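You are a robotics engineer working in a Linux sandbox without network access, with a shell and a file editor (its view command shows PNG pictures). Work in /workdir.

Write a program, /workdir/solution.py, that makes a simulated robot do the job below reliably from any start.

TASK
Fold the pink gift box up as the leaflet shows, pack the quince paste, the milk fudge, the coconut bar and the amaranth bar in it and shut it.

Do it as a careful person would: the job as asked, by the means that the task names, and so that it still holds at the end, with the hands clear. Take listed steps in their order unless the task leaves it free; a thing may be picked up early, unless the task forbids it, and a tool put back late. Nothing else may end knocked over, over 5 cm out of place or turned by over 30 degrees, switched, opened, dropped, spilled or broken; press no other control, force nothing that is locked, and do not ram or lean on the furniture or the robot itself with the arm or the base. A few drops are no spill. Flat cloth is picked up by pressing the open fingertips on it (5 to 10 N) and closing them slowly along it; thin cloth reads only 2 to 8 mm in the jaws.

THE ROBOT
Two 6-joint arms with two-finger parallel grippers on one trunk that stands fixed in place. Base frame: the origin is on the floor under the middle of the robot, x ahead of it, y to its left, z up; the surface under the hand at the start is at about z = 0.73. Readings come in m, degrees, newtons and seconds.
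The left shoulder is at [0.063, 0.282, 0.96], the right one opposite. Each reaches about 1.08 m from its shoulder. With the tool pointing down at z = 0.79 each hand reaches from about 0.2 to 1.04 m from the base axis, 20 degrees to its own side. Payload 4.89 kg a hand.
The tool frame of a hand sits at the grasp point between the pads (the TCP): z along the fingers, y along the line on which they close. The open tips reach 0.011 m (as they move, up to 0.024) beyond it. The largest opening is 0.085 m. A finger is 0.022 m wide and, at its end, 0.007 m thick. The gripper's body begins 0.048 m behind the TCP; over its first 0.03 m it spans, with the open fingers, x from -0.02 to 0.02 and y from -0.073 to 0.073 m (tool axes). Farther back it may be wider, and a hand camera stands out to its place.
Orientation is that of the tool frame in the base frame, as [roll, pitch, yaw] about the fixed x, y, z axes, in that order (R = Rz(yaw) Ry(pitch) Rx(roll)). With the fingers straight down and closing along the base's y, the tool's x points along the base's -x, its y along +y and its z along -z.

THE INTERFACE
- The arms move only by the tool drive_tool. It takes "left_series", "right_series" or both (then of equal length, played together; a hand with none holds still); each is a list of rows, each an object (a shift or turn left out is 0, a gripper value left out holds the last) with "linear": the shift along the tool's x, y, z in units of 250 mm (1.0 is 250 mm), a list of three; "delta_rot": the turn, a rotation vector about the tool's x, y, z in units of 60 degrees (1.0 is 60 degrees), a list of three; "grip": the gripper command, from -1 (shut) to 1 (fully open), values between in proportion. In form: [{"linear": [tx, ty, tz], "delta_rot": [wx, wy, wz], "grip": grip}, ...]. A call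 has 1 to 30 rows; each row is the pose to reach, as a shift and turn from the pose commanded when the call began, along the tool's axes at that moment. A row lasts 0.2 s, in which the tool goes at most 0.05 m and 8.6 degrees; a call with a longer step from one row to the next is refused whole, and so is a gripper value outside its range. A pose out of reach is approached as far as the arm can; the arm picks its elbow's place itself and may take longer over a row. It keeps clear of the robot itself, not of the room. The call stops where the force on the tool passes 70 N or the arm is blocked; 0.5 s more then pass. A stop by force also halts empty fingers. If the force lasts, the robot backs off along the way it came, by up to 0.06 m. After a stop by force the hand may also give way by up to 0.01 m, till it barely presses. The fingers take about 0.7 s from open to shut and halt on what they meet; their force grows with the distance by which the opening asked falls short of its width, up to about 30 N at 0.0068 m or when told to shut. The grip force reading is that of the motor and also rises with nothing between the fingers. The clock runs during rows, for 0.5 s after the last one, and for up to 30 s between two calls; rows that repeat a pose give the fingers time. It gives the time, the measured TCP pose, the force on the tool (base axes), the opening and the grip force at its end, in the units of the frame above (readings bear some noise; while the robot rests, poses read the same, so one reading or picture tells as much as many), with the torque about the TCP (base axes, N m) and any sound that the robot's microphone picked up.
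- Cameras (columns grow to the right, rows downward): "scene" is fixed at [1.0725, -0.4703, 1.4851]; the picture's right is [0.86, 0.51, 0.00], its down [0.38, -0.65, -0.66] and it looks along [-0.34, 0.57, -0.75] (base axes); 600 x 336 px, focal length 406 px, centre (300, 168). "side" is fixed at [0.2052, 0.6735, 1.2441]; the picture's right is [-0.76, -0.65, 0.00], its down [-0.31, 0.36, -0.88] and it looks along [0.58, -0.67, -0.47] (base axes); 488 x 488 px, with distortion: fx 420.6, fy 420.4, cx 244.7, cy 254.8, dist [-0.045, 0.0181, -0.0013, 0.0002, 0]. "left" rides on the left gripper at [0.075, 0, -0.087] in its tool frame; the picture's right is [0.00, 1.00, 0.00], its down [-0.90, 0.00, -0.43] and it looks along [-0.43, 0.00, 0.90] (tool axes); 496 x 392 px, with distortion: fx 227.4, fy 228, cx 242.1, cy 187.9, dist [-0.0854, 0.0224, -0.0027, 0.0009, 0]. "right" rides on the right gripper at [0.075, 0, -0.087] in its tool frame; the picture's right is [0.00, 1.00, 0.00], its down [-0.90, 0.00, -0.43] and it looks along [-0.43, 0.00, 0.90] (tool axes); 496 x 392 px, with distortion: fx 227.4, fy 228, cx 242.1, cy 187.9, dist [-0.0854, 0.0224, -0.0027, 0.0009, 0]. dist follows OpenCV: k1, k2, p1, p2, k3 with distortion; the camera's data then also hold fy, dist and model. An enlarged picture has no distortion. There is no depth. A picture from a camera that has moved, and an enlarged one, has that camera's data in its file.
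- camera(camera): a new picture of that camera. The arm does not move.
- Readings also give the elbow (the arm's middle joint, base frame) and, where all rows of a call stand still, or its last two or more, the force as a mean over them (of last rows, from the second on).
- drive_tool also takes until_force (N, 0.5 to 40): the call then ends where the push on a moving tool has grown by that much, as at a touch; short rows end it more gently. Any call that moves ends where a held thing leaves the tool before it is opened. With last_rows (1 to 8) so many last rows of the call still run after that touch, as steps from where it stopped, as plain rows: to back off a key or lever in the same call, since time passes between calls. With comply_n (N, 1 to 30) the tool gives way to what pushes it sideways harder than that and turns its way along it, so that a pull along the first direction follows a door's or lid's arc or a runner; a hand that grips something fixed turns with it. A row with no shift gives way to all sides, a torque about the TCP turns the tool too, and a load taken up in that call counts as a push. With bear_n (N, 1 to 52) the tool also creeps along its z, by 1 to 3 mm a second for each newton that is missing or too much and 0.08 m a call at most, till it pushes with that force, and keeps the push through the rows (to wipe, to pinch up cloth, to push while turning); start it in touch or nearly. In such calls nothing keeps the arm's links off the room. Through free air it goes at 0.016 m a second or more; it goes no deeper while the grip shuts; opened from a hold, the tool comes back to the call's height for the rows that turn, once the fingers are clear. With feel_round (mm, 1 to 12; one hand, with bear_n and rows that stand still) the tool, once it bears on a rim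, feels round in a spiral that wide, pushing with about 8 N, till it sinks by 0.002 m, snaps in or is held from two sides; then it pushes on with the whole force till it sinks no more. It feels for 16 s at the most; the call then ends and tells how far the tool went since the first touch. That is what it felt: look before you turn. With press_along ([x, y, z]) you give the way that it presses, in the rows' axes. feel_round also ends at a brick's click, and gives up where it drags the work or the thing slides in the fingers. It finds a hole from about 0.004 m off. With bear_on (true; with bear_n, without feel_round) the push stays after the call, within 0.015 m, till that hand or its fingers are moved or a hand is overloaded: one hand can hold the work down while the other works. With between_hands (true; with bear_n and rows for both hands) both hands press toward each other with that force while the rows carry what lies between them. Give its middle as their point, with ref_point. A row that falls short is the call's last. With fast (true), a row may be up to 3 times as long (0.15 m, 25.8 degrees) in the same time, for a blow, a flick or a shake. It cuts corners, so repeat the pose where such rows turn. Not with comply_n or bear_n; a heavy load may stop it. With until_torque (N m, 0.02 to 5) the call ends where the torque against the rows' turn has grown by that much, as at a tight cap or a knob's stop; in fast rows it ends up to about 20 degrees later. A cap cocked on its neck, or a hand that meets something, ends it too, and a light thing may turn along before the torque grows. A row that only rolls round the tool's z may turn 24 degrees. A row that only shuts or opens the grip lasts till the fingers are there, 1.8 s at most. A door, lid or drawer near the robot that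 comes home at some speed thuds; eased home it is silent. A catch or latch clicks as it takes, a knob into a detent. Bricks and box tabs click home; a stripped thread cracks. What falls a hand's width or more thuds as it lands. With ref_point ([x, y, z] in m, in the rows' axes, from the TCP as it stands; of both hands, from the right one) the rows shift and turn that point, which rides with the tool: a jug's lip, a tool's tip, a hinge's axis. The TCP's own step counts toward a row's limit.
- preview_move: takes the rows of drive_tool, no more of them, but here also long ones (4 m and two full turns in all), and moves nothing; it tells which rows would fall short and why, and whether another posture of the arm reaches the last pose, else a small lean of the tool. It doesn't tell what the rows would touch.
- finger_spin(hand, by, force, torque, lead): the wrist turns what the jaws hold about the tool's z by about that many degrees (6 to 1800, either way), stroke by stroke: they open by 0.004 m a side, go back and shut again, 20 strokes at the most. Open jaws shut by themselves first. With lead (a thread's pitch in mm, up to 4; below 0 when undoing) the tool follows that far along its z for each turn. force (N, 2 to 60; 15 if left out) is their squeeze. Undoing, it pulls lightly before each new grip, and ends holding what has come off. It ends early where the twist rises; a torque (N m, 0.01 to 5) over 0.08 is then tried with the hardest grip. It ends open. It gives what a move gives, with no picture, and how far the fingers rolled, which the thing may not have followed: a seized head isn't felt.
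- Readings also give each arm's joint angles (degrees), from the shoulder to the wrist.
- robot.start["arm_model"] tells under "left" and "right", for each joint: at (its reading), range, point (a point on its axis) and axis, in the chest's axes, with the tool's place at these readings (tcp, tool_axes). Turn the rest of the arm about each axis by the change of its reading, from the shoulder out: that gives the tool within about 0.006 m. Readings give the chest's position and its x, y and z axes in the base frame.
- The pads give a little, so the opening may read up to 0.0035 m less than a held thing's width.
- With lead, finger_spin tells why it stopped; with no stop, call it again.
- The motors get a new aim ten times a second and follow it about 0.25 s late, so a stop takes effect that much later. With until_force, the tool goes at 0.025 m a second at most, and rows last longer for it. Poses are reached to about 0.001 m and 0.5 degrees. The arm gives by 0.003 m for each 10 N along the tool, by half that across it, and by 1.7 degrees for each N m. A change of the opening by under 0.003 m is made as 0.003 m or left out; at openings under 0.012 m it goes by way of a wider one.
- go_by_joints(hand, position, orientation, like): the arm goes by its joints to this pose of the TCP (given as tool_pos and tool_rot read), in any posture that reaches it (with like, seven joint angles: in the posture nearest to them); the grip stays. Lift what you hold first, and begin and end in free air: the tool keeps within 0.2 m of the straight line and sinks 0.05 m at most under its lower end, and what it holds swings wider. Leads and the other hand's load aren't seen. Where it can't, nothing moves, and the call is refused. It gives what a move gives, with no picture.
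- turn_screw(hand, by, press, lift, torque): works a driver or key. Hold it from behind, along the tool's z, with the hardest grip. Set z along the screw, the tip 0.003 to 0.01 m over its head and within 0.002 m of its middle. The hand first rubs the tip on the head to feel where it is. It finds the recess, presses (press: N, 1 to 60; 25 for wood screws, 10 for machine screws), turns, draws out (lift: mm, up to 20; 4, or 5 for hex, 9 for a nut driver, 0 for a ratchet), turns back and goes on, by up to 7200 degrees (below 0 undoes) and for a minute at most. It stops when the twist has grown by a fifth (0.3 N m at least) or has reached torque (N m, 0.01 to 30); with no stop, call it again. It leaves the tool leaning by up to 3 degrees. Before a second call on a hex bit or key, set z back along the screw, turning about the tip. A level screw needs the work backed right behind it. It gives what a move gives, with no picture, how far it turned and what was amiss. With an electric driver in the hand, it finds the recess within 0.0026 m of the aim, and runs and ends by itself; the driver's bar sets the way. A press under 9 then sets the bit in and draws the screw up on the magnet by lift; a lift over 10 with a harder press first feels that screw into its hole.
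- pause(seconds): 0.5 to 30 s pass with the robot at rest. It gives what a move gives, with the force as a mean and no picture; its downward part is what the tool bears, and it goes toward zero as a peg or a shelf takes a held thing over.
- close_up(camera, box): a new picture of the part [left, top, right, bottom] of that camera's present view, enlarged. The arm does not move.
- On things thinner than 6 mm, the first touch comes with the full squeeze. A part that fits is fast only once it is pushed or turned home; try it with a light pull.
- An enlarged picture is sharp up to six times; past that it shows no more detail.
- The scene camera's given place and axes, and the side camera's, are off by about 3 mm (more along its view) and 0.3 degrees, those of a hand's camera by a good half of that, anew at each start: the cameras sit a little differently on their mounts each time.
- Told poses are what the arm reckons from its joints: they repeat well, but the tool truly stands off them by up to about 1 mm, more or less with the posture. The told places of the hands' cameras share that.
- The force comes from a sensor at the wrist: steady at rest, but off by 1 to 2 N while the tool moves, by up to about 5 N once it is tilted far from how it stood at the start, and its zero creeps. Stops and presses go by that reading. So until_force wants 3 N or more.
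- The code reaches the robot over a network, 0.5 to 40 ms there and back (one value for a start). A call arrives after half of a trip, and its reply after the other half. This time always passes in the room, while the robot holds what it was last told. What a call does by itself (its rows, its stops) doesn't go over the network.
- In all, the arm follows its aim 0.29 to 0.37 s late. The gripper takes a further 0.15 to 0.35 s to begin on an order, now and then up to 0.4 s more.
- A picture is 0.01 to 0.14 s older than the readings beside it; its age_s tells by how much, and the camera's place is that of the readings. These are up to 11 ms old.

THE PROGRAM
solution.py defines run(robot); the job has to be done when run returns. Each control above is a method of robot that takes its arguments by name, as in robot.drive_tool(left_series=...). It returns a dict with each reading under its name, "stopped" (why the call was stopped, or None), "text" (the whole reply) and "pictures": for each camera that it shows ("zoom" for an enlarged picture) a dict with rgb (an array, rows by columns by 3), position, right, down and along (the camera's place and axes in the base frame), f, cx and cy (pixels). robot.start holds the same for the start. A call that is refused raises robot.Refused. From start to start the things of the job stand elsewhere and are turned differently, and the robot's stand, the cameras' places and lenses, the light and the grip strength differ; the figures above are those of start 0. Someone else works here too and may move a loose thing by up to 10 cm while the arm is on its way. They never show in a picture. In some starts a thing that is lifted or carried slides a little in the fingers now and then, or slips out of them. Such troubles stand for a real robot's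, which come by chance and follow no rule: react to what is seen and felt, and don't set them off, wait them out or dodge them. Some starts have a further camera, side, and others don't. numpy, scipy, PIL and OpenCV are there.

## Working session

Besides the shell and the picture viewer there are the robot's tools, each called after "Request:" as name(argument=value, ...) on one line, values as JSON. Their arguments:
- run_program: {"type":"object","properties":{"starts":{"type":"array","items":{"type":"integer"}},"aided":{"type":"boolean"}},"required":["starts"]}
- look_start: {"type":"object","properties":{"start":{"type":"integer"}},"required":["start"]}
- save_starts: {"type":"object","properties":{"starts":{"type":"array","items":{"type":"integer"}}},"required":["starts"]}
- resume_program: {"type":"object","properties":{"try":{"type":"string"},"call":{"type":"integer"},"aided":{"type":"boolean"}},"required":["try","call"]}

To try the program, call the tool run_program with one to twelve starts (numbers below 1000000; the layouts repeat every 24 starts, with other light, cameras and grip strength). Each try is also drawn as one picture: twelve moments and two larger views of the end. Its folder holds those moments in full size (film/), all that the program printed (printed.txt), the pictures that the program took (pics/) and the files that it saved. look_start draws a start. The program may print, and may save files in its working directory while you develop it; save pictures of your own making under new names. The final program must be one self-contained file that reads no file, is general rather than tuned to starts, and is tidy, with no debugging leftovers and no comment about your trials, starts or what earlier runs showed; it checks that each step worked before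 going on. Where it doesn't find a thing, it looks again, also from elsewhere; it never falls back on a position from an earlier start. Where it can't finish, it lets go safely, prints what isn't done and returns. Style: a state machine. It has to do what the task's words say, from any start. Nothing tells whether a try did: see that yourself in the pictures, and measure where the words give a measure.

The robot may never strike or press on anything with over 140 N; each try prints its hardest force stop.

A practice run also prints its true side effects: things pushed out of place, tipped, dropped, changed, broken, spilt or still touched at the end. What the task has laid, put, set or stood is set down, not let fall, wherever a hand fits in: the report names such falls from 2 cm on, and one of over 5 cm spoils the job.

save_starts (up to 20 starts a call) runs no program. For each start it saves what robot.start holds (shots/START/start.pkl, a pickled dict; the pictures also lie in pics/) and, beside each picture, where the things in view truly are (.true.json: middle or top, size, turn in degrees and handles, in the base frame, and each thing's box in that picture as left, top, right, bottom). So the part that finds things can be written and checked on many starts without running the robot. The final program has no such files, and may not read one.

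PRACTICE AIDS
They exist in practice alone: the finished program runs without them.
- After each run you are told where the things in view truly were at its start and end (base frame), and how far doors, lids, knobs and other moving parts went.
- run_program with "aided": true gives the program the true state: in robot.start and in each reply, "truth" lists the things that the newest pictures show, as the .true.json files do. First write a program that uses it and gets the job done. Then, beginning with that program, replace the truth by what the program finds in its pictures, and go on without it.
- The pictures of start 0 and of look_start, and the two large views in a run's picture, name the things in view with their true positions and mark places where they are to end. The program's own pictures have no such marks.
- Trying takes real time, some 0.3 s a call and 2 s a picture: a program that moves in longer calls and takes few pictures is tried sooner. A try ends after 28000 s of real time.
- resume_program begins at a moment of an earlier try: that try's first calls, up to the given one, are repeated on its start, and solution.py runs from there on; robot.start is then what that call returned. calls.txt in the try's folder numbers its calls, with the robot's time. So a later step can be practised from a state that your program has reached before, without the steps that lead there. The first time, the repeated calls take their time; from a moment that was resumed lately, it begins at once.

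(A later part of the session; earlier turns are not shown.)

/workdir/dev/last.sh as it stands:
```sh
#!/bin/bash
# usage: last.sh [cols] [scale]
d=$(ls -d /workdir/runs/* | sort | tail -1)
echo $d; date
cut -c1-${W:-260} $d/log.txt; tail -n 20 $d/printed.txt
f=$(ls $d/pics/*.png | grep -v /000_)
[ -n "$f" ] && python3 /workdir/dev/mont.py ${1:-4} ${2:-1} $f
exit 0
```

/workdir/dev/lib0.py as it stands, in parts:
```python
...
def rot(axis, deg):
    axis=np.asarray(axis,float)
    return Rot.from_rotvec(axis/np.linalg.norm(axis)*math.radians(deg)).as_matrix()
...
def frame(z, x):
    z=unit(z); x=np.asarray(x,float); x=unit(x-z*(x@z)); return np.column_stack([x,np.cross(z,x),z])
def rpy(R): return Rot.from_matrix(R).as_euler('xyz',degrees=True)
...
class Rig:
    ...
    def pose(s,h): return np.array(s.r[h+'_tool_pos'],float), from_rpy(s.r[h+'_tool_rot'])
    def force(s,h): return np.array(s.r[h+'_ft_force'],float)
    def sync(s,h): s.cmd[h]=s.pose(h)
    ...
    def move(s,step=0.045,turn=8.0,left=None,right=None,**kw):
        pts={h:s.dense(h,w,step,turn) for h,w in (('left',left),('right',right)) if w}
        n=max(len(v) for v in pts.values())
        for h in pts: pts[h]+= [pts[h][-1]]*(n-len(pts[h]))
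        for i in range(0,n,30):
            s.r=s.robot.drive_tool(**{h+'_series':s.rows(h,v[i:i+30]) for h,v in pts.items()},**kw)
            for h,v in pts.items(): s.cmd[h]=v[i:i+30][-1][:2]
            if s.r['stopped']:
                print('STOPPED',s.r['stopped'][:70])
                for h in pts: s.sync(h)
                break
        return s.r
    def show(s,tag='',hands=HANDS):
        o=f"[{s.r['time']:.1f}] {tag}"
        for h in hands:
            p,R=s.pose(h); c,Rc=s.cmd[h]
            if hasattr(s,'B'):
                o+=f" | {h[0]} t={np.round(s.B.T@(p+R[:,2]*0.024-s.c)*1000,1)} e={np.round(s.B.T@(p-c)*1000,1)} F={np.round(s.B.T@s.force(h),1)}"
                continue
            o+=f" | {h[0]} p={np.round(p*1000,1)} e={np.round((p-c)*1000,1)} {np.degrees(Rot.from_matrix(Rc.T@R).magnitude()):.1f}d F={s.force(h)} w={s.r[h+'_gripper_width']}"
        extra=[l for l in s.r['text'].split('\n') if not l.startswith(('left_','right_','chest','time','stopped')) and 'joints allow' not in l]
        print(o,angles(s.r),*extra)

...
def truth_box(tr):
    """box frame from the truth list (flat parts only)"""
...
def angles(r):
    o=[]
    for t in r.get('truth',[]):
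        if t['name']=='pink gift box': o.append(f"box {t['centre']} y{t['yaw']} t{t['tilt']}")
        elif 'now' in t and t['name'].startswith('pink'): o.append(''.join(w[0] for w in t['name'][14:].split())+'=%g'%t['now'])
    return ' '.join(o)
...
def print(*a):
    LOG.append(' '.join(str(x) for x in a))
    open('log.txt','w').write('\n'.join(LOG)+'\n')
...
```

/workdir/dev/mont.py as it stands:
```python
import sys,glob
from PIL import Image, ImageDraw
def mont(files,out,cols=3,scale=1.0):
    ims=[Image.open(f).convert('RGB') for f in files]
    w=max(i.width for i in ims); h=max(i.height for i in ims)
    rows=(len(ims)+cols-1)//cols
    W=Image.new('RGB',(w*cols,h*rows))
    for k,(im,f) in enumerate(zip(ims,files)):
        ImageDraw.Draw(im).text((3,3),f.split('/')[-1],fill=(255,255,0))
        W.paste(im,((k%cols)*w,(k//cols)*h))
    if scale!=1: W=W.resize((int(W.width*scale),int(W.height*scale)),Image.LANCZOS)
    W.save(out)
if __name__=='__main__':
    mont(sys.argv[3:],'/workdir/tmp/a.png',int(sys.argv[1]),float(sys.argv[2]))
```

View /workdir/tmp/a.png

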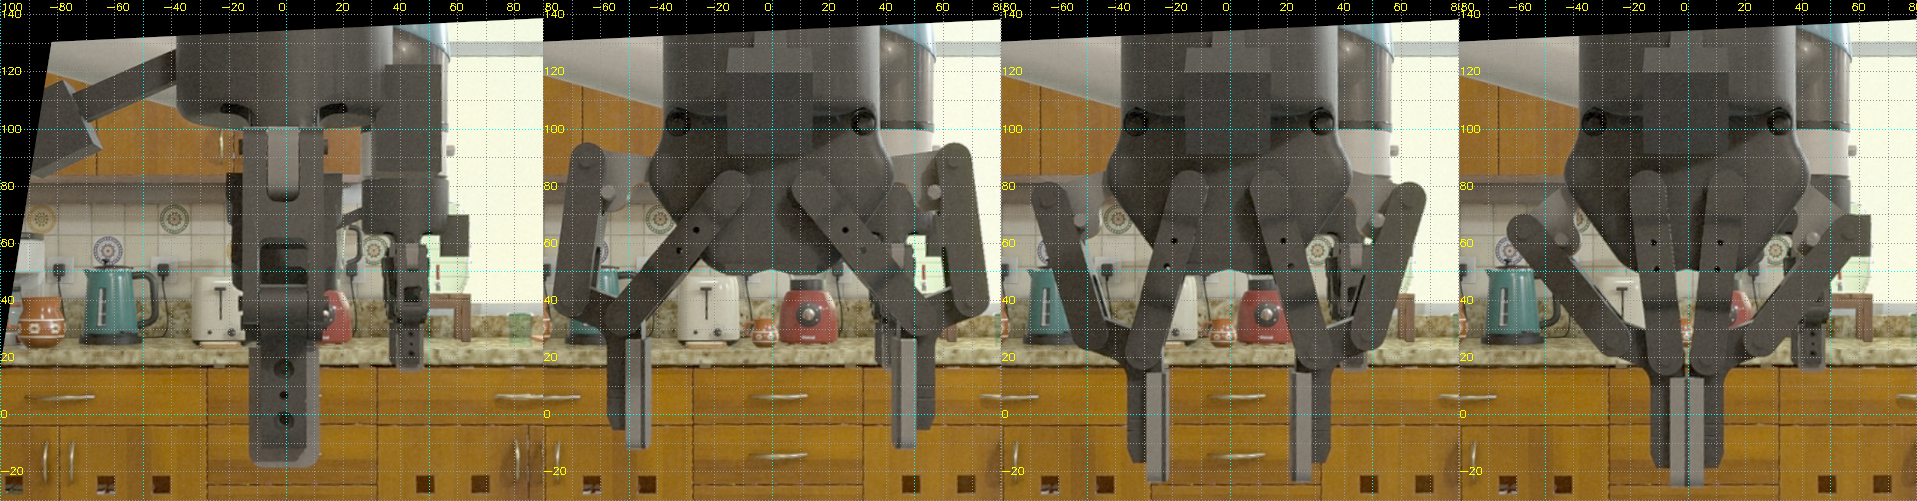

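View /workdir/tmp/b.png

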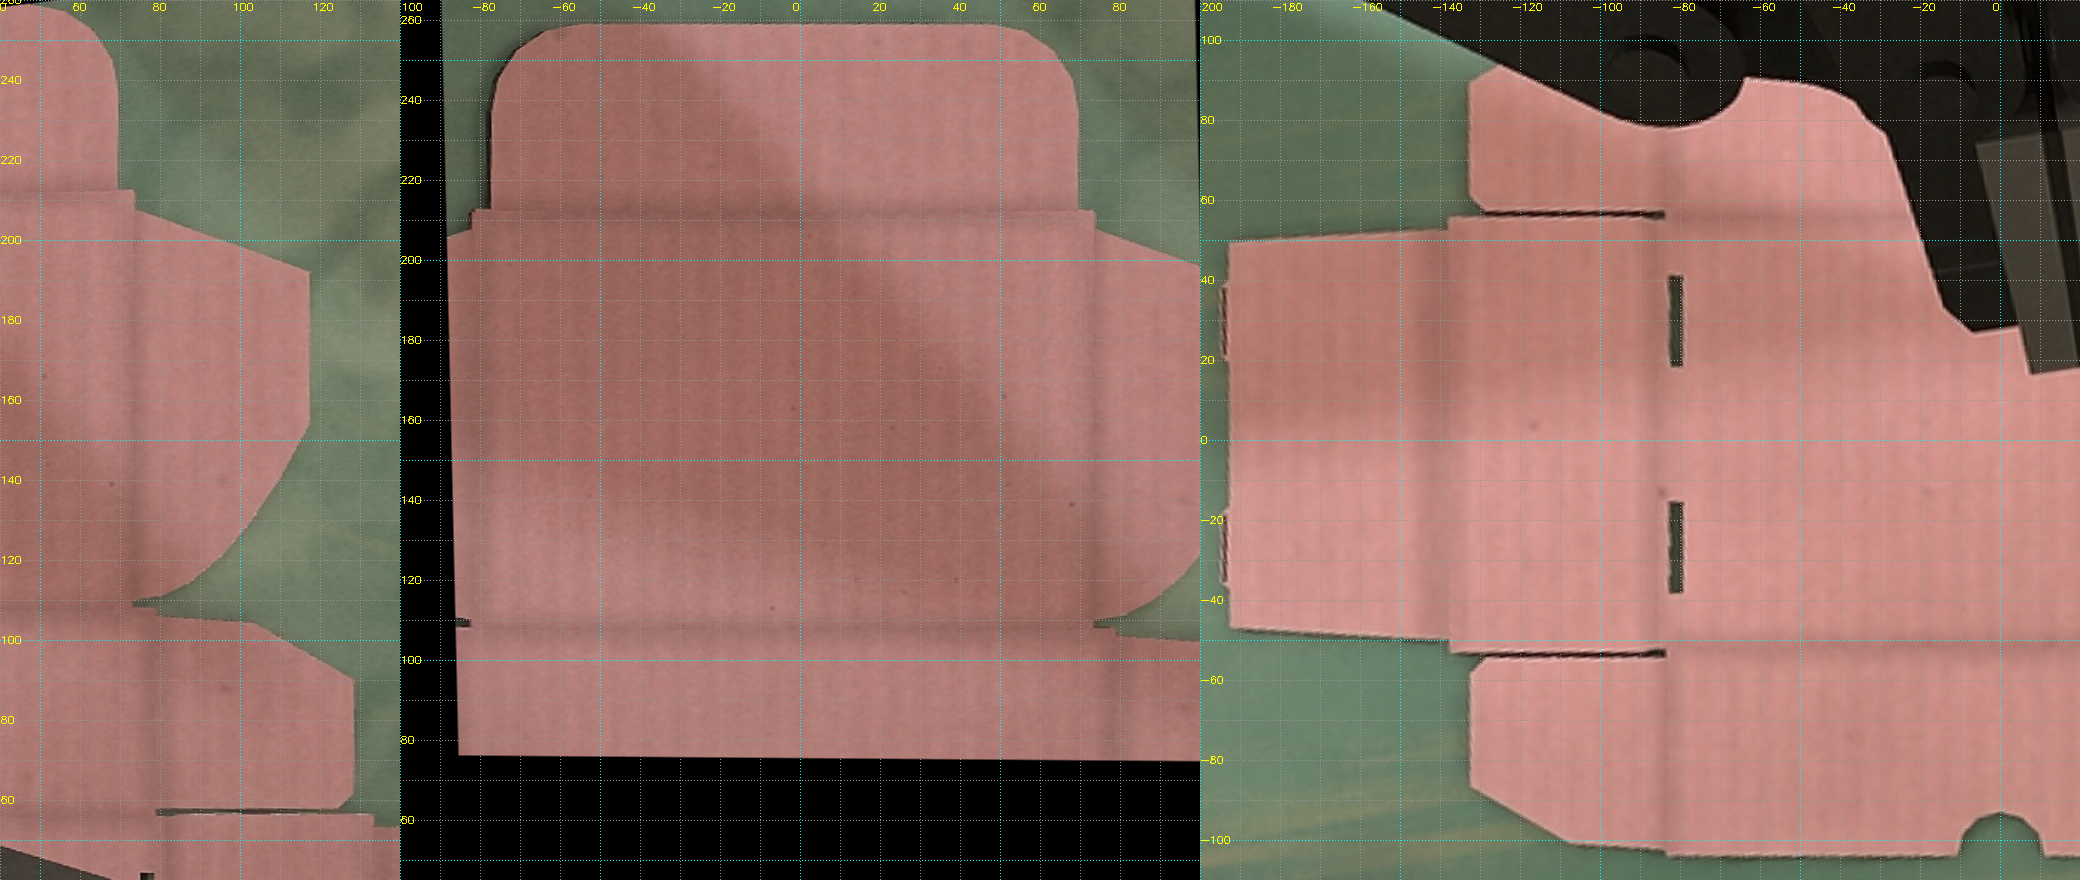

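```bash
cd /workdir; cat > dev/e4.py <<'EOF'
def reach(w): return (24.3-(58-math.sqrt(58**2-(w*500-5)**2)))/1000
def run(robot):
    g=Rig(robot)
    c,B=truth_box(robot.start['truth']); g.c,g.B=c,B
    W=lambda x,y,z: g.c+g.B@np.array([x,y,z])/1000
    T=lambda z,x: g.B@frame(z,x)
    def tip(p,R,w=0): return (p-R[:,2]*reach(w),R)
    RL=T([0,0,-1],[0,-1,0])
    g.move(left=[tip(W(0,0,100),RL,.085)+(1,),tip(W(0,0,10),RL,.085)],right=[([0.55,-0.35,1.0],frame([0,0,-1],[-1,0,0]),-1)])
    r=g.move(left=[tip(W(0,0,-5),RL,.085)],step=0.002,until_force=4)
    g.show('touch',['left'])
    r=g.move(left=[g.cmd['left']]*4,bear_n=6); g.sync('left')
    g.show('bear',['left'])
    p,R=g.cmd['left']
    r=g.move(left=[(p+[-0.06,0,0],R)],step=0.01,bear_n=6); g.sync('left')
    g.show('drag',['left'])
    p,R=g.cmd['left']
    r=g.move(left=[(p,rot([0,0,1],20)@R)],turn=3,bear_n=6); g.sync('left')
    g.show('turn',['left']); print(g.r['left_ft_torque'],g.r['left_gripper_width'])
    p,R=g.cmd['left']
    r=g.move(left=[(p,rot([0,0,1],-12)@R)],turn=3,bear_n=3); g.sync('left')
    g.show('turn',['left']); print(g.r['left_ft_torque'])
    c,B=truth_box(g.r['truth']); g.c,g.B=c,B
    print(c,rpy(B))
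    p,R=g.cmd['left']
    RL=T([0.7,0,-1],[1,0,0])
    RR=T([0,0,-1],[0,1,0])
    g.move(left=[(p+[0,0,0.08],R,-1),tip(W(-65,25,60),RL),tip(W(-65,25,15),RL)])
    g.move(left=[tip(W(-65,25,0),RL)],step=0.002,until_force=5)
    g.move(left=[g.cmd['left']]*5,bear_n=20,bear_on=True)
    g.show('hold',['left'])
    X=45
    g.move(right=[tip(W(X,-124,100),RR),tip(W(X,-124,6),RR)])
    g.move(right=[tip(W(X,-124,-5),RR)],step=0.002,until_force=3); g.show('table',['right'])
    robot.camera(camera='right')
    p,R=g.cmd['right']
    g.move(right=[(p+B@[0,0.02,0.0002],R)],step=0.002,until_force=3); g.show('edge',['right'])
    t=B.T@(g.pose('right')[0]+R[:,2]*reach(0)-c)*1000
    Y0=t[1]+11+52.3   # hinge
    def arc(a,rad):
        a=math.radians(a); return tip(W(X,Y0-rad*math.cos(a)-11,t[2]+rad*math.sin(a)),RR)
    g.move(right=[arc(0,51.3)]+[arc(a,50.8) for a in range(3,46,3)]); g.show('45',['right'])
    def push(a,h=32):
        a=math.radians(a)
        return tip(W(X,Y0-11-0.8-(52*math.cos(a) if a<math.pi/2 else h/math.tan(a)),0.8+h),RR)
    g.move(right=[push(20)],step=0.01); g.show('rest',['right'])
    for a in (60,75,90,100,110,120,130):
        g.move(right=[push(a)]*3,step=0.01); g.show(f'at{a}',['right'])
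        g.move(right=[push(a-40)]*2,step=0.02); g.show('  rest',[])
    g.r=robot.pause(seconds=5); g.show('5s',[])
    g.r=robot.pause(seconds=20); g.show('25s',[])
EOF
cat dev/lib0.py dev/e4.py > solution.py
```

```text
(no output)
```

Request:
run_program(starts=[7], aided=true)

```text
start 7: the program ran to its end; ended at 82 s after 31 calls; force stops 0; side effects: sweets box is still touched; picture: runs/008_start7/film.png
truly, at the start (base frame, m): pink gift box middle [0.775, -0.052, 0.731], turned -98.0 degrees; quince paste middle [0.608, 0.176, 0.739], turned 96.0 degrees; pink gift box inside top [0.779, -0.052, 0.732], turned -98.0 degrees; milk fudge middle [0.85, -0.25, 0.739], turned -138.0 degrees; coconut bar middle [0.983, -0.207, 0.739], turned 64.0 degrees; amaranth bar middle [0.685, 0.267, 0.739], turned 85.0 degrees; brass wing nut middle [0.79, 0.397, 0.83], turned -90.0 degrees; pink gift box right front ear middle [0.683, -0.146, 0.731], turned to -0.0 degrees (shut 90.0, open 0.0); pink gift box right inner wall middle [0.751, -0.218, 0.731], turned to 0.0 degrees (shut 90.0, open 0.0); pink gift box right wall top middle [0.755, -0.191, 0.731], turned to 0.0 degrees (shut 90.0, open 0.0); pink gift box right outer wall middle [0.759, -0.163, 0.731], turned to -0.0 degrees (shut 90.0, open 0.0); mill bridge middle [0.79, 0.461, 0.819], turned -90.0 degrees; pink gift box left front ear middle [0.714, 0.065, 0.731], turned to -0.0 degrees (shut 90.0, open 0.0); pink gift box front wall middle [0.697, -0.04, 0.731], turned to 0.0 degrees (shut 90.0, open 0.0); pink gift box left inner wall middle [0.8, 0.114, 0.731], turned to 0.0 degrees (shut 90.0, open 0.0); pink gift box left wall top middle [0.796, 0.087, 0.731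], turned to 0.0 degrees (shut 90.0, open 0.0)
truly, at the end (base frame, m): pink gift box middle [0.732, -0.056, 0.731], turned -98.0 degrees; quince paste middle [0.608, 0.176, 0.739], turned 96.0 degrees; pink gift box inside top [0.736, -0.056, 0.732], turned -98.0 degrees; milk fudge middle [0.85, -0.25, 0.739], turned -138.0 degrees; coconut bar middle [0.983, -0.207, 0.739], turned 64.0 degrees; amaranth bar middle [0.685, 0.267, 0.739], turned 85.0 degrees; pink gift box left outer wall middle [0.747, 0.055, 0.731], turned to 0.0 degrees (shut 90.0, open 0.0); pink gift box left back ear middle [0.824, 0.04, 0.731], turned to 0.0 degrees (shut 90.0, open 0.0); pink gift box front wall middle [0.654, -0.045, 0.731], turned to 0.1 degrees (shut 90.0, open 0.0); pink gift box left wall top middle [0.751, 0.084, 0.731], turned to -0.0 degrees (shut 90.0, open 0.0); pink gift box right front ear middle [0.641, -0.151, 0.731], turned to 0.1 degrees (shut 90.0, open 0.0); pink gift box left inner wall middle [0.755, 0.111, 0.731], turned to -0.0 degrees (shut 90.0, open 0.0); pink gift box back wall middle [0.811, -0.066, 0.731], turned to 0.0 degrees (shut 90.0, open 0.0); pink gift box left front ear middle [0.669, 0.06, 0.731], turned to 0.0 degrees (shut 90.0, open 0.0); pink gift box right outer wall middle [0.717, -0.167, 0.731], turned to -0.0 degrees (shut 90.0, open 0.0); pink gift box right wall top middle [0.714, -0.195, 0.731], turned to 0.0 degrees (shut 90.0, open 0.0)
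truly, parts that move: pink gift box right front ear turns from 90 (shut) to 0 (open) degrees: -0 at the start, -0 to 0.1 on the way, 0.1 at the end; pink gift box right inner wall turns from 90 (shut) to 0 (open) degrees: 0 at the start, 0 to 0 on the way, 0 at the end; pink gift box right wall top turns from 90 (shut) to 0 (open) degrees: 0 at the start, 0 to 0 on the way, 0 at the end; pink gift box right outer wall turns from 90 (shut) to 0 (open) degrees: -0 at the start, -0 to -0 on the way, -0 at the end; pink gift box left front ear turns from 90 (shut) to 0 (open) degrees: -0 at the start, -0 to 0.1 on the way, 0 at the end; pink gift box front wall turns from 90 (shut) to 0 (open) degrees: 0 at the start, 0 to 0.1 on the way, 0.1 at the end; pink gift box left inner wall turns from 90 (shut) to 0 (open) degrees: 0 at the start, 0 to 0 on the way, -0 at the end; pink gift box left wall top turns from 90 (shut) to 0 (open) degrees: 0 at the start, 0 to 0 on the way, -0 at the end
```

```bash
cd /workdir; W=200 dev/last.sh | sed -E 's/ (r|l)(iw|wt|ow|be|lw)=-?0( |$)/ /g; s/ (r|l)(iw|wt|ow|be|lw)=-?0( |$)/ /g'
```

```text
/workdir/runs/008_start7
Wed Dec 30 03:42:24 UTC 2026
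STOPPED stopped in row 7 (left hand): the force on the tool changed by as much
[5.0] touch | l t=[  0.2   0.  -11. ] e=[0. 0. 0.] F=[-0.1  0.6  1.8] box [0.775, -0.052, 0.731] y-98.0 t0 fw=0 bw=-0 lfe=0 rfe=0 
[6.5] bear | l t=[  0.2   0.1 -11.1] e=[0. 0. 0.] F=[-0.6 -1.5  6.6] box [0.775, -0.052, 0.731] y-98.0 t0 fw=0 bw=-0 lfe=0 rfe=0 
[8.4] drag | l t=[  8.6 -58.1 -10.9] e=[0. 0. 0.] F=[-2.2  0.3 13. ] box [0.732, -0.051, 0.731] y-98.0 t0 fw=0.1 bw=0 rfe=0.1 lfe=0.1 rbe=0.1 
[10.5] turn | l t=[  8.7 -59.4 -11.3] e=[0. 0. 0.] F=[-0.5  0.9  5.2] box [0.731, -0.051, 0.731] y-97.0 t0 fw=0.1 bw=0 rfe=0.1 lfe=0.1 rbe=0.1 
[-0.06, -0.01, -0.14] 0.0851
[12.0] turn | l t=[  9.  -59.4 -11.1] e=[0. 0. 0.] F=[-0.1 -1.1  1. ] box [0.731, -0.052, 0.731] y-97.0 t0 fw=0.1 bw=-0 rfe=0.1 lfe=0.1 rbe=0.1 
[-0.04, -0.14, 0.01]
[ 0.73115742 -0.05180521  0.73      ] [  0.           0.         -97.44260214]
STOPPED stopped in row 7 (left hand): the force on the tool changed by as much
[19.3] hold | l t=[-62.8  26.6   7.9] e=[ 2.6  1.4 -0.5] F=[-8.3 -4.3 18.7] box [0.732, -0.054, 0.731] y-97.0 t0 liw=0 bw=0 lfe=0.1 fw=0.1 l=-0 
STOPPED stopped in row 6 (right hand): the force on the tool changed by as muc
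[26.7] table | r t=[  45.1 -126.    -0.1] e=[0. 0. 0.] F=[0.3 0.2 0.2] box [0.732, -0.055, 0.731] y-97.0 t0 fw=0.1 rfe=0.1 bw=0 lfe=0.1 
STOPPED stopped in row 4 (right hand): the force on the tool changed by as muc
[28.1] edge | r t=[  45.  -121.5    0. ] e=[0. 0. 0.] F=[0.5 0.5 0.8] box [0.732, -0.055, 0.731] y-97.0 t0 fw=0.1 rfe=0.1 bw=0 lfe=0.1 
[32.0] 45 | r t=[  45.6 -105.6   36. ] e=[ 0.6 -0.6  0.1] F=[ 0.4 -0.  -0.6] box [0.732, -0.055, 0.731] y-97.0 t0 fw=0.1 rfe=0.1 bw=0 lfe=0.1 
[33.1] rest | r t=[  45.1 -119.3   32.7] e=[ 0.  -0.5 -0.2] F=[0.4 0.8 0.1] box [0.732, -0.055, 0.731] y-97.0 t0 fw=0.1 rfe=0.1 bw=0 lfe=0.1 
[34.9] at60 | r t=[ 45.1 -96.4  33. ] e=[ 0.1 -0.5  0.1] F=[ 0.6 -0.4  0.1] box [0.732, -0.055, 0.731] y-97.0 t0 fw=0.1 rfe=0.1 bw=0 lfe=0.1 
[36.3]   rest box [0.732, -0.055, 0.731] y-97.0 t0 fw=0.1 rfe=0.1 bw=0 lfe=0.1 
[38.2] at75 | r t=[ 45.5 -84.2  32.8] e=[ 0.5 -0.8 -0.1] F=[0.7 0.3 0.1] box [0.732, -0.055, 0.731] y-97.0 t0 fw=0.1 rfe=0.1 bw=0 lfe=0.1 
[39.5]   rest box [0.732, -0.055, 0.731] y-97.0 t0 fw=0.1 rfe=0.1 bw=0 lfe=0.1 
[41.6] at90 | r t=[ 44.8 -70.2  33. ] e=[-0.2 -0.3  0.1] F=[-0.2 -0.4  0.3] box [0.732, -0.055, 0.731] y-97.0 t0 fw=0.1 rfe=0.1 bw=0 lfe=0.1 
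[43.1]   rest box [0.732, -0.055, 0.731] y-97.0 t0 fw=0.1 rfe=0.1 bw=0 lfe=0.1 
[45.0] at100 | r t=[ 45.2 -65.1  33.2] e=[ 0.2 -0.7  0.3] F=[ 0.2  0.5 -0.2] box [0.732, -0.055, 0.731] y-97.0 t0 fw=0.1 rfe=0.1 bw=0 lfe=0.1 
[46.3]   rest box [0.732, -0.055, 0.731] y-97.0 t0 fw=0.1 rfe=0.1 bw=0 lfe=0.1 
[48.2] at110 | r t=[ 45.2 -58.7  32.6] e=[ 0.2 -0.4 -0.3] F=[-0.1  0.8  0.2] box [0.732, -0.055, 0.731] y-98.0 t0 fw=0.1 rfe=0.1 bw=0 lfe=0.1 
[49.5]   rest box [0.732, -0.055, 0.731] y-98.0 t0 fw=0.1 rfe=0.1 bw=0 lfe=0.1 
[51.4] at120 | r t=[ 45.1 -52.   32.6] e=[ 0.1 -0.5 -0.3] F=[ 0.4 -0.   0.7] box [0.732, -0.055, 0.731] y-98.0 t0 fw=0.1 rfe=0.1 bw=0 lfe=0.1 
[52.7]   rest box [0.732, -0.055, 0.731] y-98.0 t0 fw=0.1 rfe=0.1 bw=0 lfe=0.1 
[54.6] at130 | r t=[ 45.3 -43.7  33. ] e=[ 0.2 -0.6  0.1] F=[ 0.3 -0.2  0. ] box [0.732, -0.055, 0.731] y-98.0 t0 fw=0.1 rfe=0.1 bw=0 lfe=0.1 
[56.0]   rest box [0.732, -0.055, 0.731] y-98.0 t0 fw=0.1 rfe=0.1 bw=0 lfe=0.1 
[61.5] 5s box [0.732, -0.055, 0.731] y-98.0 t0 fw=0.1 rfe=0.1 bw=0 lfe=0 
[82.0] 25s box [0.732, -0.056, 0.731] y-98.0 t0 fw=0.1 rfe=0.1 bw=0 lfe=0 
```

```bash
cd /workdir; python3 - <<'EOF'
s=open('dev/lib0.py').read()
s=s.replace("elif 'now' in t and t['name'].startswith('pink'):","elif 'now' in t and t['name'].startswith('pink') and abs(t['now'])>0.25:")
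s=s.replace("print('STOPPED',s.r['stopped'][:70])","('force on the tool changed' in s.r['stopped']) or print('STOPPED',s.r['stopped'][:170])")
s=s.replace("p+R[:,2]*0.024-s.c","p+R[:,2]*reach(s.r[h+'_gripper_width'])-s.c")
s+='''
def reach(w): return (24.3-(58-math.sqrt(58**2-(w*500-5)**2)))/1000
def tip(p,R,w=0): return (p-R[:,2]*reach(w),R)
'''
open('dev/lib0.py','w').write(s)
EOF
cat > dev/e4.py <<'EOF'
def run(robot):
    g=Rig(robot)
    c,B=truth_box(robot.start['truth']); g.c,g.B=c,B
    W=lambda x,y,z: g.c+g.B@np.array([x,y,z])/1000
    T=lambda z,x: g.B@frame(z,x)
    RL=T([0,0,-1],[0,-1,0])
    g.move(left=[tip(W(0,0,100),RL,.085)+(1,),tip(W(0,0,10),RL,.085)],right=[([0.55,-0.35,1.0],frame([0,0,-1],[-1,0,0]),-1)])
    r=g.move(left=[tip(W(0,0,-5),RL,.085)],step=0.002,until_force=4)
    p,R=g.cmd['left']; p=p+[0,0,-0.004]
    g.move(left=[(p,R)]*2); g.show('press',['left']); print(g.r['left_ft_torque'])
    for k in range(2):
        p=p+[-0.025,0,0]; g.move(left=[(p,R)],step=0.006); g.show('drag',['left']); print(g.r['left_ft_torque'])
    for k in (8,8,-16):
        R=rot([0,0,1],k)@R; g.move(left=[(p,R)],turn=2); g.show('turn',['left']); print(g.r['left_ft_torque'],g.r['left_gripper_width'])
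    c,B=truth_box(g.r['truth']); g.c,g.B=c,B
    p,R=g.cmd['left']
    RL=T([0.7,0,-1],[1,0,0])
    RR=T([0,0,-1],[0,1,0])
    g.move(left=[(p+[0,0,0.08],R,-1),tip(W(-65,25,60),RL),tip(W(-65,25,15),RL)])
    g.move(left=[tip(W(-65,25,0),RL)],step=0.002,until_force=4)
    p,R=g.cmd['left']; p=p+[0,0,-0.003]
    g.move(left=[(p,R)]*2); g.show('press',['left'])
    p=p+[-0.025,0,0]; g.move(left=[(p,R)],step=0.006); g.show('drag',['left'])
    p=p+[0.002,0,-0.002]; g.move(left=[(p,R)]*2); g.show('hold',['left'])
    c,B=truth_box(g.r['truth']); g.c,g.B=c,B
    X=45
    g.move(right=[tip(W(X,-124,100),RR),tip(W(X,-124,6),RR)])
    g.move(right=[tip(W(X,-124,-5),RR)],step=0.002,until_force=3); g.show('table',['right'])
    robot.camera(camera='right')
    z0=g.pose('right')[0][2]-reach(0)-0.73; z0*=1000
    Y0=-53.4
    def arc(a,rad):
        a=math.radians(a); return tip(W(X,Y0-rad*math.cos(a)-11,z0+0.3+rad*math.sin(a)),RR)
    g.move(right=[arc(0,50.3)],step=0.003); g.show('edge',['right'])
    g.move(right=[arc(a,50.3) for a in range(3,46,3)]); g.show('45',['right'])
    def push(a,h=32):
        a=math.radians(a)
        return tip(W(X,Y0-11-0.8-(52*math.cos(a) if a<math.pi/2 else h/math.tan(a)),0.8+h),RR)
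    g.move(right=[push(20)],step=0.01); g.show('rest',['right'])
    if 'fw' not in angles(g.r): return
    for a in (60,75,90,100,110,120,130):
        g.move(right=[push(a)]*3,step=0.01); g.show(f'at{a}',['right'])
        g.move(right=[push(a-40)]*2,step=0.02); g.show('  rest',[])
    g.r=robot.pause(seconds=5); g.show('5s',[])
    g.r=robot.pause(seconds=10); g.show('15s',[])
EOF
cat dev/lib0.py dev/e4.py > solution.py
```

```text
(no output)
```

Request:
run_program(starts=[7], aided=true)

```text
start 7: the program ran to its end; ended at 38 s after 19 calls; force stops 0; side effects: sweets box is still touched; picture: runs/009_start7/film.png
truly, at the start (base frame, m): pink gift box middle [0.775, -0.052, 0.731], turned -98.0 degrees; quince paste middle [0.608, 0.176, 0.739], turned 96.0 degrees; pink gift box inside top [0.779, -0.052, 0.732], turned -98.0 degrees; milk fudge middle [0.85, -0.25, 0.739], turned -138.0 degrees; coconut bar middle [0.983, -0.207, 0.739], turned 64.0 degrees; amaranth bar middle [0.685, 0.267, 0.739], turned 85.0 degrees; brass wing nut middle [0.79, 0.397, 0.83], turned -90.0 degrees; pink gift box right front ear middle [0.683, -0.146, 0.731], turned to -0.0 degrees (shut 90.0, open 0.0); pink gift box right inner wall middle [0.751, -0.218, 0.731], turned to 0.0 degrees (shut 90.0, open 0.0); pink gift box right wall top middle [0.755, -0.191, 0.731], turned to 0.0 degrees (shut 90.0, open 0.0); pink gift box right outer wall middle [0.759, -0.163, 0.731], turned to -0.0 degrees (shut 90.0, open 0.0); mill bridge middle [0.79, 0.461, 0.819], turned -90.0 degrees; pink gift box left front ear middle [0.714, 0.065, 0.731], turned to -0.0 degrees (shut 90.0, open 0.0); pink gift box front wall middle [0.697, -0.04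, 0.731], turned to 0.0 degrees (shut 90.0, open 0.0); pink gift box left inner wall middle [0.8, 0.114, 0.731], turned to 0.0 degrees (shut 90.0, open 0.0); pink gift box left wall top middle [0.796, 0.087, 0.731], turned to 0.0 degrees (shut 90.0, open 0.0)
truly, at the end (base frame, m): pink gift box middle [0.712, -0.053, 0.731], turned -96.0 degrees; quince paste middle [0.608, 0.176, 0.739], turned 96.0 degrees; pink gift box inside top [0.716, -0.054, 0.732], turned -96.0 degrees; milk fudge middle [0.85, -0.25, 0.739], turned -138.0 degrees; coconut bar middle [0.983, -0.207, 0.739], turned 64.0 degrees; amaranth bar middle [0.685, 0.267, 0.739], turned 85.0 degrees; pink gift box left outer wall middle [0.724, 0.058, 0.731], turned to 0.0 degrees (shut 90.0, open 0.0); pink gift box left back ear middle [0.801, 0.044, 0.731], turned to 0.0 degrees (shut 90.0, open 0.0); pink gift box left wall top middle [0.727, 0.086, 0.731], turned to -0.0 degrees (shut 90.0, open 0.0); pink gift box front wall middle [0.633, -0.045, 0.731], turned to 0.0 degrees (shut 90.0, open 0.0); pink gift box right front ear middle [0.623, -0.151, 0.731], turned to 0.0 degrees (shut 90.0, open 0.0); pink gift box left inner wall middle [0.73, 0.114, 0.731], turned to -0.0 degrees (shut 90.0, open 0.0); pink gift box back wall middle [0.791, -0.062, 0.731], turned to -0.0 degrees (shut 90.0, open 0.0); pink gift box left front ear middle [0.646, 0.061, 0.731], turned to 0.0 degrees (shut 90.0, open 0.0); pink gift box left lid wing middle [0.881, 0.026, 0.731], turned to 0.0 degrees (shut 90.0, open 0.0); pink gift box right outer wall middle [0.7, -0.165, 0.731], turned to 0.0 degrees (shut 90.0, open 0.0)
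truly, parts that move: pink gift box right front ear turns from 90 (shut) to 0 (open) degrees: -0 at the start, -0 to -0 on the way, 0 at the end; pink gift box right inner wall turns from 90 (shut) to 0 (open) degrees: 0 at the start, 0 to 0 on the way, 0 at the end; pink gift box right wall top turns from 90 (shut) to 0 (open) degrees: 0 at the start, 0 to 0 on the way, -0 at the end; pink gift box right outer wall turns from 90 (shut) to 0 (open) degrees: -0 at the start, -0 to -0 on the way, 0 at the end; pink gift box left front ear turns from 90 (shut) to 0 (open) degrees: -0 at the start, -0 to -0 on the way, 0 at the end; pink gift box front wall turns from 90 (shut) to 0 (open) degrees: 0 at the start, 0 to 0 on the way, 0 at the end; pink gift box left inner wall turns from 90 (shut) to 0 (open) degrees: 0 at the start, 0 to 0 on the way, -0 at the end; pink gift box left wall top turns from 90 (shut) to 0 (open) degrees: 0 at the start, 0 to 0 on the way, -0 at the end
```

```bash
cd /workdir; W=200 dev/last.sh
```

```text
/workdir/runs/009_start7
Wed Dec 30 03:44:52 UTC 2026
[6.0] press | l t=[ 0.4 -0.4  2.6] e=[0.  0.  3.8] F=[-0.9 -1.9  8.2] box [0.775, -0.052, 0.731] y-98.0 t0
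[0.0, 0.05, 0.01]
[7.7] drag | l t=[  3.2 -23.6   2.4] e=[-0.8  1.5  3.9] F=[-0.2  1.7  7.5] box [0.754, -0.051, 0.731] y-98.0 t0
[0.15, 0.09, 0.0]
[9.4] drag | l t=[  7.1 -48.    2.8] e=[-0.6  1.8  4. ] F=[-0.7  2.4  7.4] box [0.73, -0.051, 0.731] y-98.0 t0
[-0.04, 0.09, -0.02]
[10.9] turn | l t=[  7.3 -48.1   2.7] e=[-0.4  1.8  3.9] F=[-0.5  1.   7.7] box [0.73, -0.051, 0.731] y-98.0 t0
[0.01, 0.13, -0.19] 0.0858
[12.5] turn | l t=[  6.9 -48.4   2.7] e=[-0.8  1.5  3.9] F=[-0.9  1.3  6.6] box [0.729, -0.052, 0.731] y-98.0 t0
[0.08, 0.0, -0.18] 0.0858
[15.1] turn | l t=[  8.1 -48.4   2.5] e=[0.4 1.5 3.7] F=[ 0.1 -0.1  7.8] box [0.729, -0.051, 0.731] y-98.0 t0
[0.03, -0.07, 0.22] 0.0858
[21.6] press | l t=[-65.7  25.9   8.1] e=[ 0.  -0.1  2.7] F=[-2.9 -2.4  7.5] box [0.729, -0.052, 0.731] y-98.0 t0
[23.3] drag | l t=[-62.5   2.4   8.3] e=[-0.1  1.1  2.9] F=[-1.2  0.6  4.8] box [0.71, -0.053, 0.731] y-96.0 t0
[24.4] hold | l t=[-62.3   3.    8. ] e=[ 0.2 -0.2  4.6] F=[-1.8 -5.1 10.8] box [0.71, -0.053, 0.731] y-97.0 t0
[31.9] table | r t=[  44.5 -124.5   -0.2] e=[0. 0. 0.] F=[0.4 0.6 0.4] box [0.711, -0.053, 0.731] y-97.0 t0
[33.5] edge | r t=[  44.4 -114.6   -0.3] e=[-0.6  0.1 -0.4] F=[ 0.8 -1.4  0.2] box [0.712, -0.053, 0.731] y-96.0 t0
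[37.2] 45 | r t=[ 44.4 -99.5  35.3] e=[-0.5  0.5 -0.4] F=[ 0.6 -0.2 -0.5] box [0.712, -0.053, 0.731] y-96.0 t0
[38.3] rest | r t=[  44.7 -113.7   32.7] e=[-0.3  0.4 -0.1] F=[ 0.7  0.4 -0.2] box [0.712, -0.053, 0.731] y-96.0 t0
```

```bash
cd /workdir; cat >> dev/lib0.py <<'EOF'
class Box(Rig):
    def frame_from_truth(s):
        s.c,s.B=truth_box(s.r['truth'])
    def W(s,x,y,z): return s.c+s.B@np.array([x,y,z],float)/1000
    def T(s,z,x): return s.B@frame(z,x)
    def at(s,P,R,w=0,off=(0,0)):
        """pose that puts the fingertip point (offset in tool x,y, mm) at box point P"""
        return (s.W(*P)-R@np.array([off[0]/1000,off[1]/1000,reach(w)]),R)
    def where(s,h,off=(0,0)):
        p,R=s.pose(h); return s.B.T@(p+R@np.array([off[0]/1000,off[1]/1000,reach(s.r[h+'_gripper_width'])])-s.c)*1000
    def go(s,h,way,**kw): return s.move(**{h:way},**kw)
    def hold(s,h,X,Y,R,off,n=25):
        s.go(h,[s.at((X,Y,70),R,0,off)+(-1,),s.at((X,Y,7),R,0,off)])
        s.go(h,[s.at((X,Y,-4),R,0,off)],step=0.002,until_force=4)
        s.go(h,[s.cmd[h]]*8,bear_n=n,bear_on=True,press_along=[float(v) for v in R.T@[0,0,-1]])
        s.show('hold',[h])
    def pic(s,cam):
        r=s.robot.camera(camera=cam); s.r=dict(s.r,truth=r.get('truth',[])); return r['pictures'][cam]
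EOF
cat > dev/e4.py <<'EOF'
def run(robot):
    g=Box(robot); g.frame_from_truth()
    RL=g.T([0.7,0,-1],[1,0,0]); RR=g.T([0,0.1,-1],[0,1,0])
    RR=g.T([0,-0.1,-1],[0,1,0])
    g.go('right',[([0.55,-0.25,0.95],RR,-1)])
    g.hold('left',-70,25,RL,(-11,0))
    X=25; o=(11,0); h='right'
    g.go(h,[g.at((X,-112,100),RR,0,o),g.at((X,-112,5),RR,0,o)])
    g.go(h,[g.at((X,-112,-5),RR,0,o)],step=0.002,until_force=4); g.show('table',[h])
    g.pic(h)
    z0=g.where(h,o)[2]
    g.go(h,[g.at((X,-100,z0+0.3),RR,0,o)],step=0.001,until_force=5); g.show('edge',[h]); t=g.where(h,o); print(t)
    Y0=t[1]+52.3
    def arc(a,rad):
        a=math.radians(a); return g.at((X,Y0-rad*math.cos(a),z0+0.3+rad*math.sin(a)),RR,0,o)
    g.go(h,[arc(a,50.8) for a in range(0,16,3)]); g.show('15')
    g.go(h,[arc(a,50.8) for a in range(18,46,3)]); g.show('45',[h])
    RR=g.T([0,0.0,-1],[0,1,0])
    def push(a,h=32):
        a=math.radians(a)
        return g.at((X,Y0-0.8-(52*math.cos(a) if a<math.pi/2 else h/math.tan(a)),0.8+h),RR,0,o)
    g.go(h,[push(20)],step=0.01); g.show('rest',[h])
    if 'fw' not in angles(g.r): return
    for a in (60,75,90,100,110,120,130):
        g.go(h,[push(a)]*3,step=0.01); g.show(f'at{a}',[h])
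        g.go(h,[push(a-40)]*2,step=0.02); g.show('  rest',[])
    g.r=robot.pause(seconds=5); g.show('5s',[])
    g.r=robot.pause(seconds=10); g.show('15s',[])
EOF
cat dev/lib0.py dev/e4.py > solution.py
```

```text
(no output)
```

Request:
run_program(starts=[7], aided=true)

```text
start 7: the program ran to its end; ended at 64 s after 27 calls; force stops 0; side effects: sweets box is still touched; picture: runs/010_start7/film.png
truly, at the start (base frame, m): pink gift box middle [0.775, -0.052, 0.731], turned -98.0 degrees; quince paste middle [0.608, 0.176, 0.739], turned 96.0 degrees; pink gift box inside top [0.779, -0.052, 0.732], turned -98.0 degrees; milk fudge middle [0.85, -0.25, 0.739], turned -138.0 degrees; coconut bar middle [0.983, -0.207, 0.739], turned 64.0 degrees; amaranth bar middle [0.685, 0.267, 0.739], turned 85.0 degrees; brass wing nut middle [0.79, 0.397, 0.83], turned -90.0 degrees; pink gift box right front ear middle [0.683, -0.146, 0.731], turned to -0.0 degrees (shut 90.0, open 0.0); pink gift box right inner wall middle [0.751, -0.218, 0.731], turned to 0.0 degrees (shut 90.0, open 0.0); pink gift box right wall top middle [0.755, -0.191, 0.731], turned to 0.0 degrees (shut 90.0, open 0.0); pink gift box right outer wall middle [0.759, -0.163, 0.731], turned to -0.0 degrees (shut 90.0, open 0.0); mill bridge middle [0.79, 0.461, 0.819], turned -90.0 degrees; pink gift box left front ear middle [0.714, 0.065, 0.731], turned to -0.0 degrees (shut 90.0, open 0.0); pink gift box front wall middle [0.697, -0.04, 0.731], turned to 0.0 degrees (shut 90.0, open 0.0); pink gift box left inner wall middle [0.8, 0.114, 0.731], turned to 0.0 degrees (shut 90.0, open 0.0); pink gift box left wall top middle [0.796, 0.087, 0.731], turned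 to 0.0 degrees (shut 90.0, open 0.0)
truly, at the end (base frame, m): pink gift box middle [0.778, -0.052, 0.731], turned -98.0 degrees; quince paste middle [0.608, 0.176, 0.739], turned 96.0 degrees; pink gift box inside top [0.782, -0.053, 0.732], turned -98.0 degrees; milk fudge middle [0.85, -0.25, 0.739], turned -138.0 degrees; coconut bar middle [0.983, -0.207, 0.739], turned 64.0 degrees; amaranth bar middle [0.685, 0.267, 0.739], turned 85.0 degrees; pink gift box left outer wall middle [0.793, 0.059, 0.731], turned to 0.0 degrees (shut 90.0, open 0.0); pink gift box front wall middle [0.699, -0.042, 0.732], turned to 1.3 degrees (shut 90.0, open 0.0); pink gift box left back ear middle [0.869, 0.043, 0.731], turned to 0.0 degrees (shut 90.0, open 0.0); pink gift box left wall top middle [0.797, 0.087, 0.731], turned to -0.0 degrees (shut 90.0, open 0.0); pink gift box back wall middle [0.857, -0.063, 0.731], turned to 0.0 degrees (shut 90.0, open 0.0); pink gift box left inner wall middle [0.8, 0.114, 0.731], turned to -0.0 degrees (shut 90.0, open 0.0); pink gift box right front ear middle [0.686, -0.148, 0.732], turned to 0.0 degrees (shut 90.0, open 0.0); pink gift box left front ear middle [0.715, 0.064, 0.732], turned to 0.0 degrees (shut 90.0, open 0.0); pink gift box right outer wall middle [0.763, -0.163, 0.731], turned to 0.0 degrees (shut 90.0, open 0.0); pink gift box left lid wing middle [0.949, 0.022, 0.731], turned to 0.0 degrees (shut 90.0, open 0.0)
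truly, parts that move: pink gift box right front ear turns from 90 (shut) to 0 (open) degrees: -0 at the start, -0 to -0 on the way, 0 at the end; pink gift box right inner wall turns from 90 (shut) to 0 (open) degrees: 0 at the start, 0 to 0 on the way, 0 at the end; pink gift box right wall top turns from 90 (shut) to 0 (open) degrees: 0 at the start, 0 to 0 on the way, 0 at the end; pink gift box right outer wall turns from 90 (shut) to 0 (open) degrees: -0 at the start, -0 to -0 on the way, 0 at the end; pink gift box left front ear turns from 90 (shut) to 0 (open) degrees: -0 at the start, -0 to -0 on the way, 0 at the end; pink gift box front wall turns from 90 (shut) to 0 (open) degrees: 0 at the start, 0 to 1.3 on the way, 1.3 at the end; pink gift box left inner wall turns from 90 (shut) to 0 (open) degrees: 0 at the start, 0 to 0 on the way, -0 at the end; pink gift box left wall top turns from 90 (shut) to 0 (open) degrees: 0 at the start, 0 to 0 on the way, -0 at the end
```

```bash
cd /workdir; W=200 dev/last.sh
```

```text
/workdir/runs/010_start7
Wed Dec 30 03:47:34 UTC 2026
[12.5] hold | l t=[-60.6  25.4   7.7] e=[-0.2 -0.  -1. ] F=[-0.3 -9.5 25.4] box [0.775, -0.052, 0.731] y-98.0 t0
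[16.6] table | r t=[  24.9 -122.2    0.7] e=[0. 0. 0.] F=[-0.3  0.8  1.4] box [0.775, -0.052, 0.731] y-99.0 t0
[19.6] edge | r t=[  25.2 -115.     0.8] e=[0. 0. 0.] F=[1.  0.6 0. ] box [0.777, -0.052, 0.731] y-98.0 t0
[  25.14128047 -104.01562256   -0.2724067 ]
[21.5] 15 | l t=[-60.8  26.7   7.8] e=[-0.4  1.2 -0.9] F=[-0.3 -5.1 24.2] | r t=[  25.2 -111.6   14.6] e=[0.2 0.1 0.4] F=[ 1.   0.1 -0.3] box [0.777, -0.052, 0.731] y-98.0 t0 fw=1.3
[24.2] 45 | r t=[ 25.1 -98.5  36.7] e=[ 0.   0.1 -0.3] F=[ 0.6  0.2 -0.5] box [0.777, -0.052, 0.731] y-98.0 t0 fw=1.3
[25.3] rest | r t=[  24.4 -111.4   33.4] e=[-0.6  1.   0.6] F=[ 0.5  0.5 -0.4] box [0.778, -0.052, 0.731] y-98.0 t0 fw=1.3
[27.0] at60 | r t=[ 24.4 -89.4  32.4] e=[-0.6  0.1 -0.4] F=[ 0.5  0.4 -0.7] box [0.778, -0.052, 0.731] y-98.0 t0 fw=1.3
[28.5]   rest box [0.778, -0.052, 0.731] y-98.0 t0 fw=1.3
[30.4] at75 | r t=[ 24.9 -76.5  32.9] e=[-0.2  0.5  0.1] F=[ 0.6  0.2 -0.1] box [0.778, -0.052, 0.731] y-98.0 t0 fw=1.3
[31.8]   rest box [0.778, -0.052, 0.731] y-98.0 t0 fw=1.3
[33.9] at90 | r t=[ 25.2 -63.6  33.3] e=[ 0.1 -0.1  0.5] F=[ 0.2 -0.1  0.2] box [0.778, -0.052, 0.731] y-98.0 t0 fw=1.3
[35.2]   rest box [0.778, -0.052, 0.731] y-98.0 t0 fw=1.3
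[37.2] at100 | r t=[ 25.2 -57.2  32.7] e=[ 0.2  0.6 -0.1] F=[ 0.1 -0.3  0. ] box [0.778, -0.052, 0.731] y-98.0 t0 fw=1.3
[38.5]   rest box [0.778, -0.052, 0.731] y-98.0 t0 fw=1.3
[40.4] at110 | r t=[ 24.8 -51.8  32.5] e=[-0.2  0.  -0.3] F=[ 0.   0.4 -0.5] box [0.778, -0.052, 0.731] y-98.0 t0 fw=1.3
[41.7]   rest box [0.778, -0.052, 0.731] y-98.0 t0 fw=1.3
[43.6] at120 | r t=[ 25.1 -44.4  33.1] e=[-0.   0.6  0.3] F=[ 0.8 -0.1  0. ] box [0.778, -0.052, 0.731] y-98.0 t0 fw=1.3
[44.9]   rest box [0.778, -0.052, 0.731] y-98.0 t0 fw=1.3
[46.8] at130 | r t=[ 25.  -36.4  32.6] e=[-0.1  0.2 -0.2] F=[0.5 0.1 0.2] box [0.778, -0.052, 0.731] y-98.0 t0 fw=1.3
[48.1]   rest box [0.778, -0.052, 0.731] y-98.0 t0 fw=1.3
[53.6] 5s box [0.778, -0.052, 0.731] y-98.0 t0 fw=1.3
[64.1] 15s box [0.778, -0.052, 0.731] y-98.0 t0 fw=1.3
```

```bash
cd /workdir; python3 - <<'EOF'
s=open('dev/lib0.py').read()
a=s.index("    def hold(s,h"); b=s.index("    def pic(s,cam)")
s=s[:a]+'''    def hold(s,h,X,Y,R,off,n=18):
        s.go(h,[s.at((X,Y,70),R,0,off)+(-1,),s.at((X,Y,7),R,0,off)])
        f0=s.force(h)
        s.go(h,[s.at((X,Y,-4),R,0,off)],step=0.002,until_force=4)
        s.press(h,np.array([0,0,n]),f0)
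        s.show('hold',[h])
    def press(s,h,want,f0,tol=2.0):
        for i in range(5):
            e=want-(s.force(h)-f0)
            if np.linalg.norm(e)<tol: break
            p,R=s.cmd[h]
            s.go(h,[(p-e*np.array([0.00028,0.00028,0.00045]),R)])
            print('   press',np.round(s.B.T@(s.force(h)-f0),1))
    def lean(s,h,d,n,f0):
        for i in range(4):
            e=n+(s.force(h)-f0)@d
            if e<1: break
            p,R=s.cmd[h]
            s.go(h,[(p+d*max(e*0.0005,0.001),R)])
            print('   lean',np.round(s.B.T@(s.force(h)-f0),1),np.round(s.B.T@(s.cmd[h][0]-s.pose(h)[0])*1000,1))
'''+s[b:]
open('dev/lib0.py','w').write(s)
s=open('dev/e4.py').read()
s=s.replace("    g.go(h,[g.at((X,-112,-5)","    f0=g.force(h)\n    g.go(h,[g.at((X,-112,-5)")
s=s.replace("    Y0=t[1]+52.3\n","    g.lean(h,g.B[:,1],6,f0); t=g.where(h,o); dl=(g.B.T@(g.cmd[h][0]-g.pose(h)[0]))[1]*1000\n    Y0=t[1]+52.3\n")
s=s.replace("arc(a,50.8)","arc(a,52.3-dl-0.5)")
s=s.replace("if 'fw' not in angles(g.r): return","if g.r['truth'] and max(t.get('now',0) for t in g.r['truth'])<10: return")
open('dev/e4.py','w').write(s)
EOF
cat dev/lib0.py dev/e4.py > solution.py
```

```text
(no output)
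```

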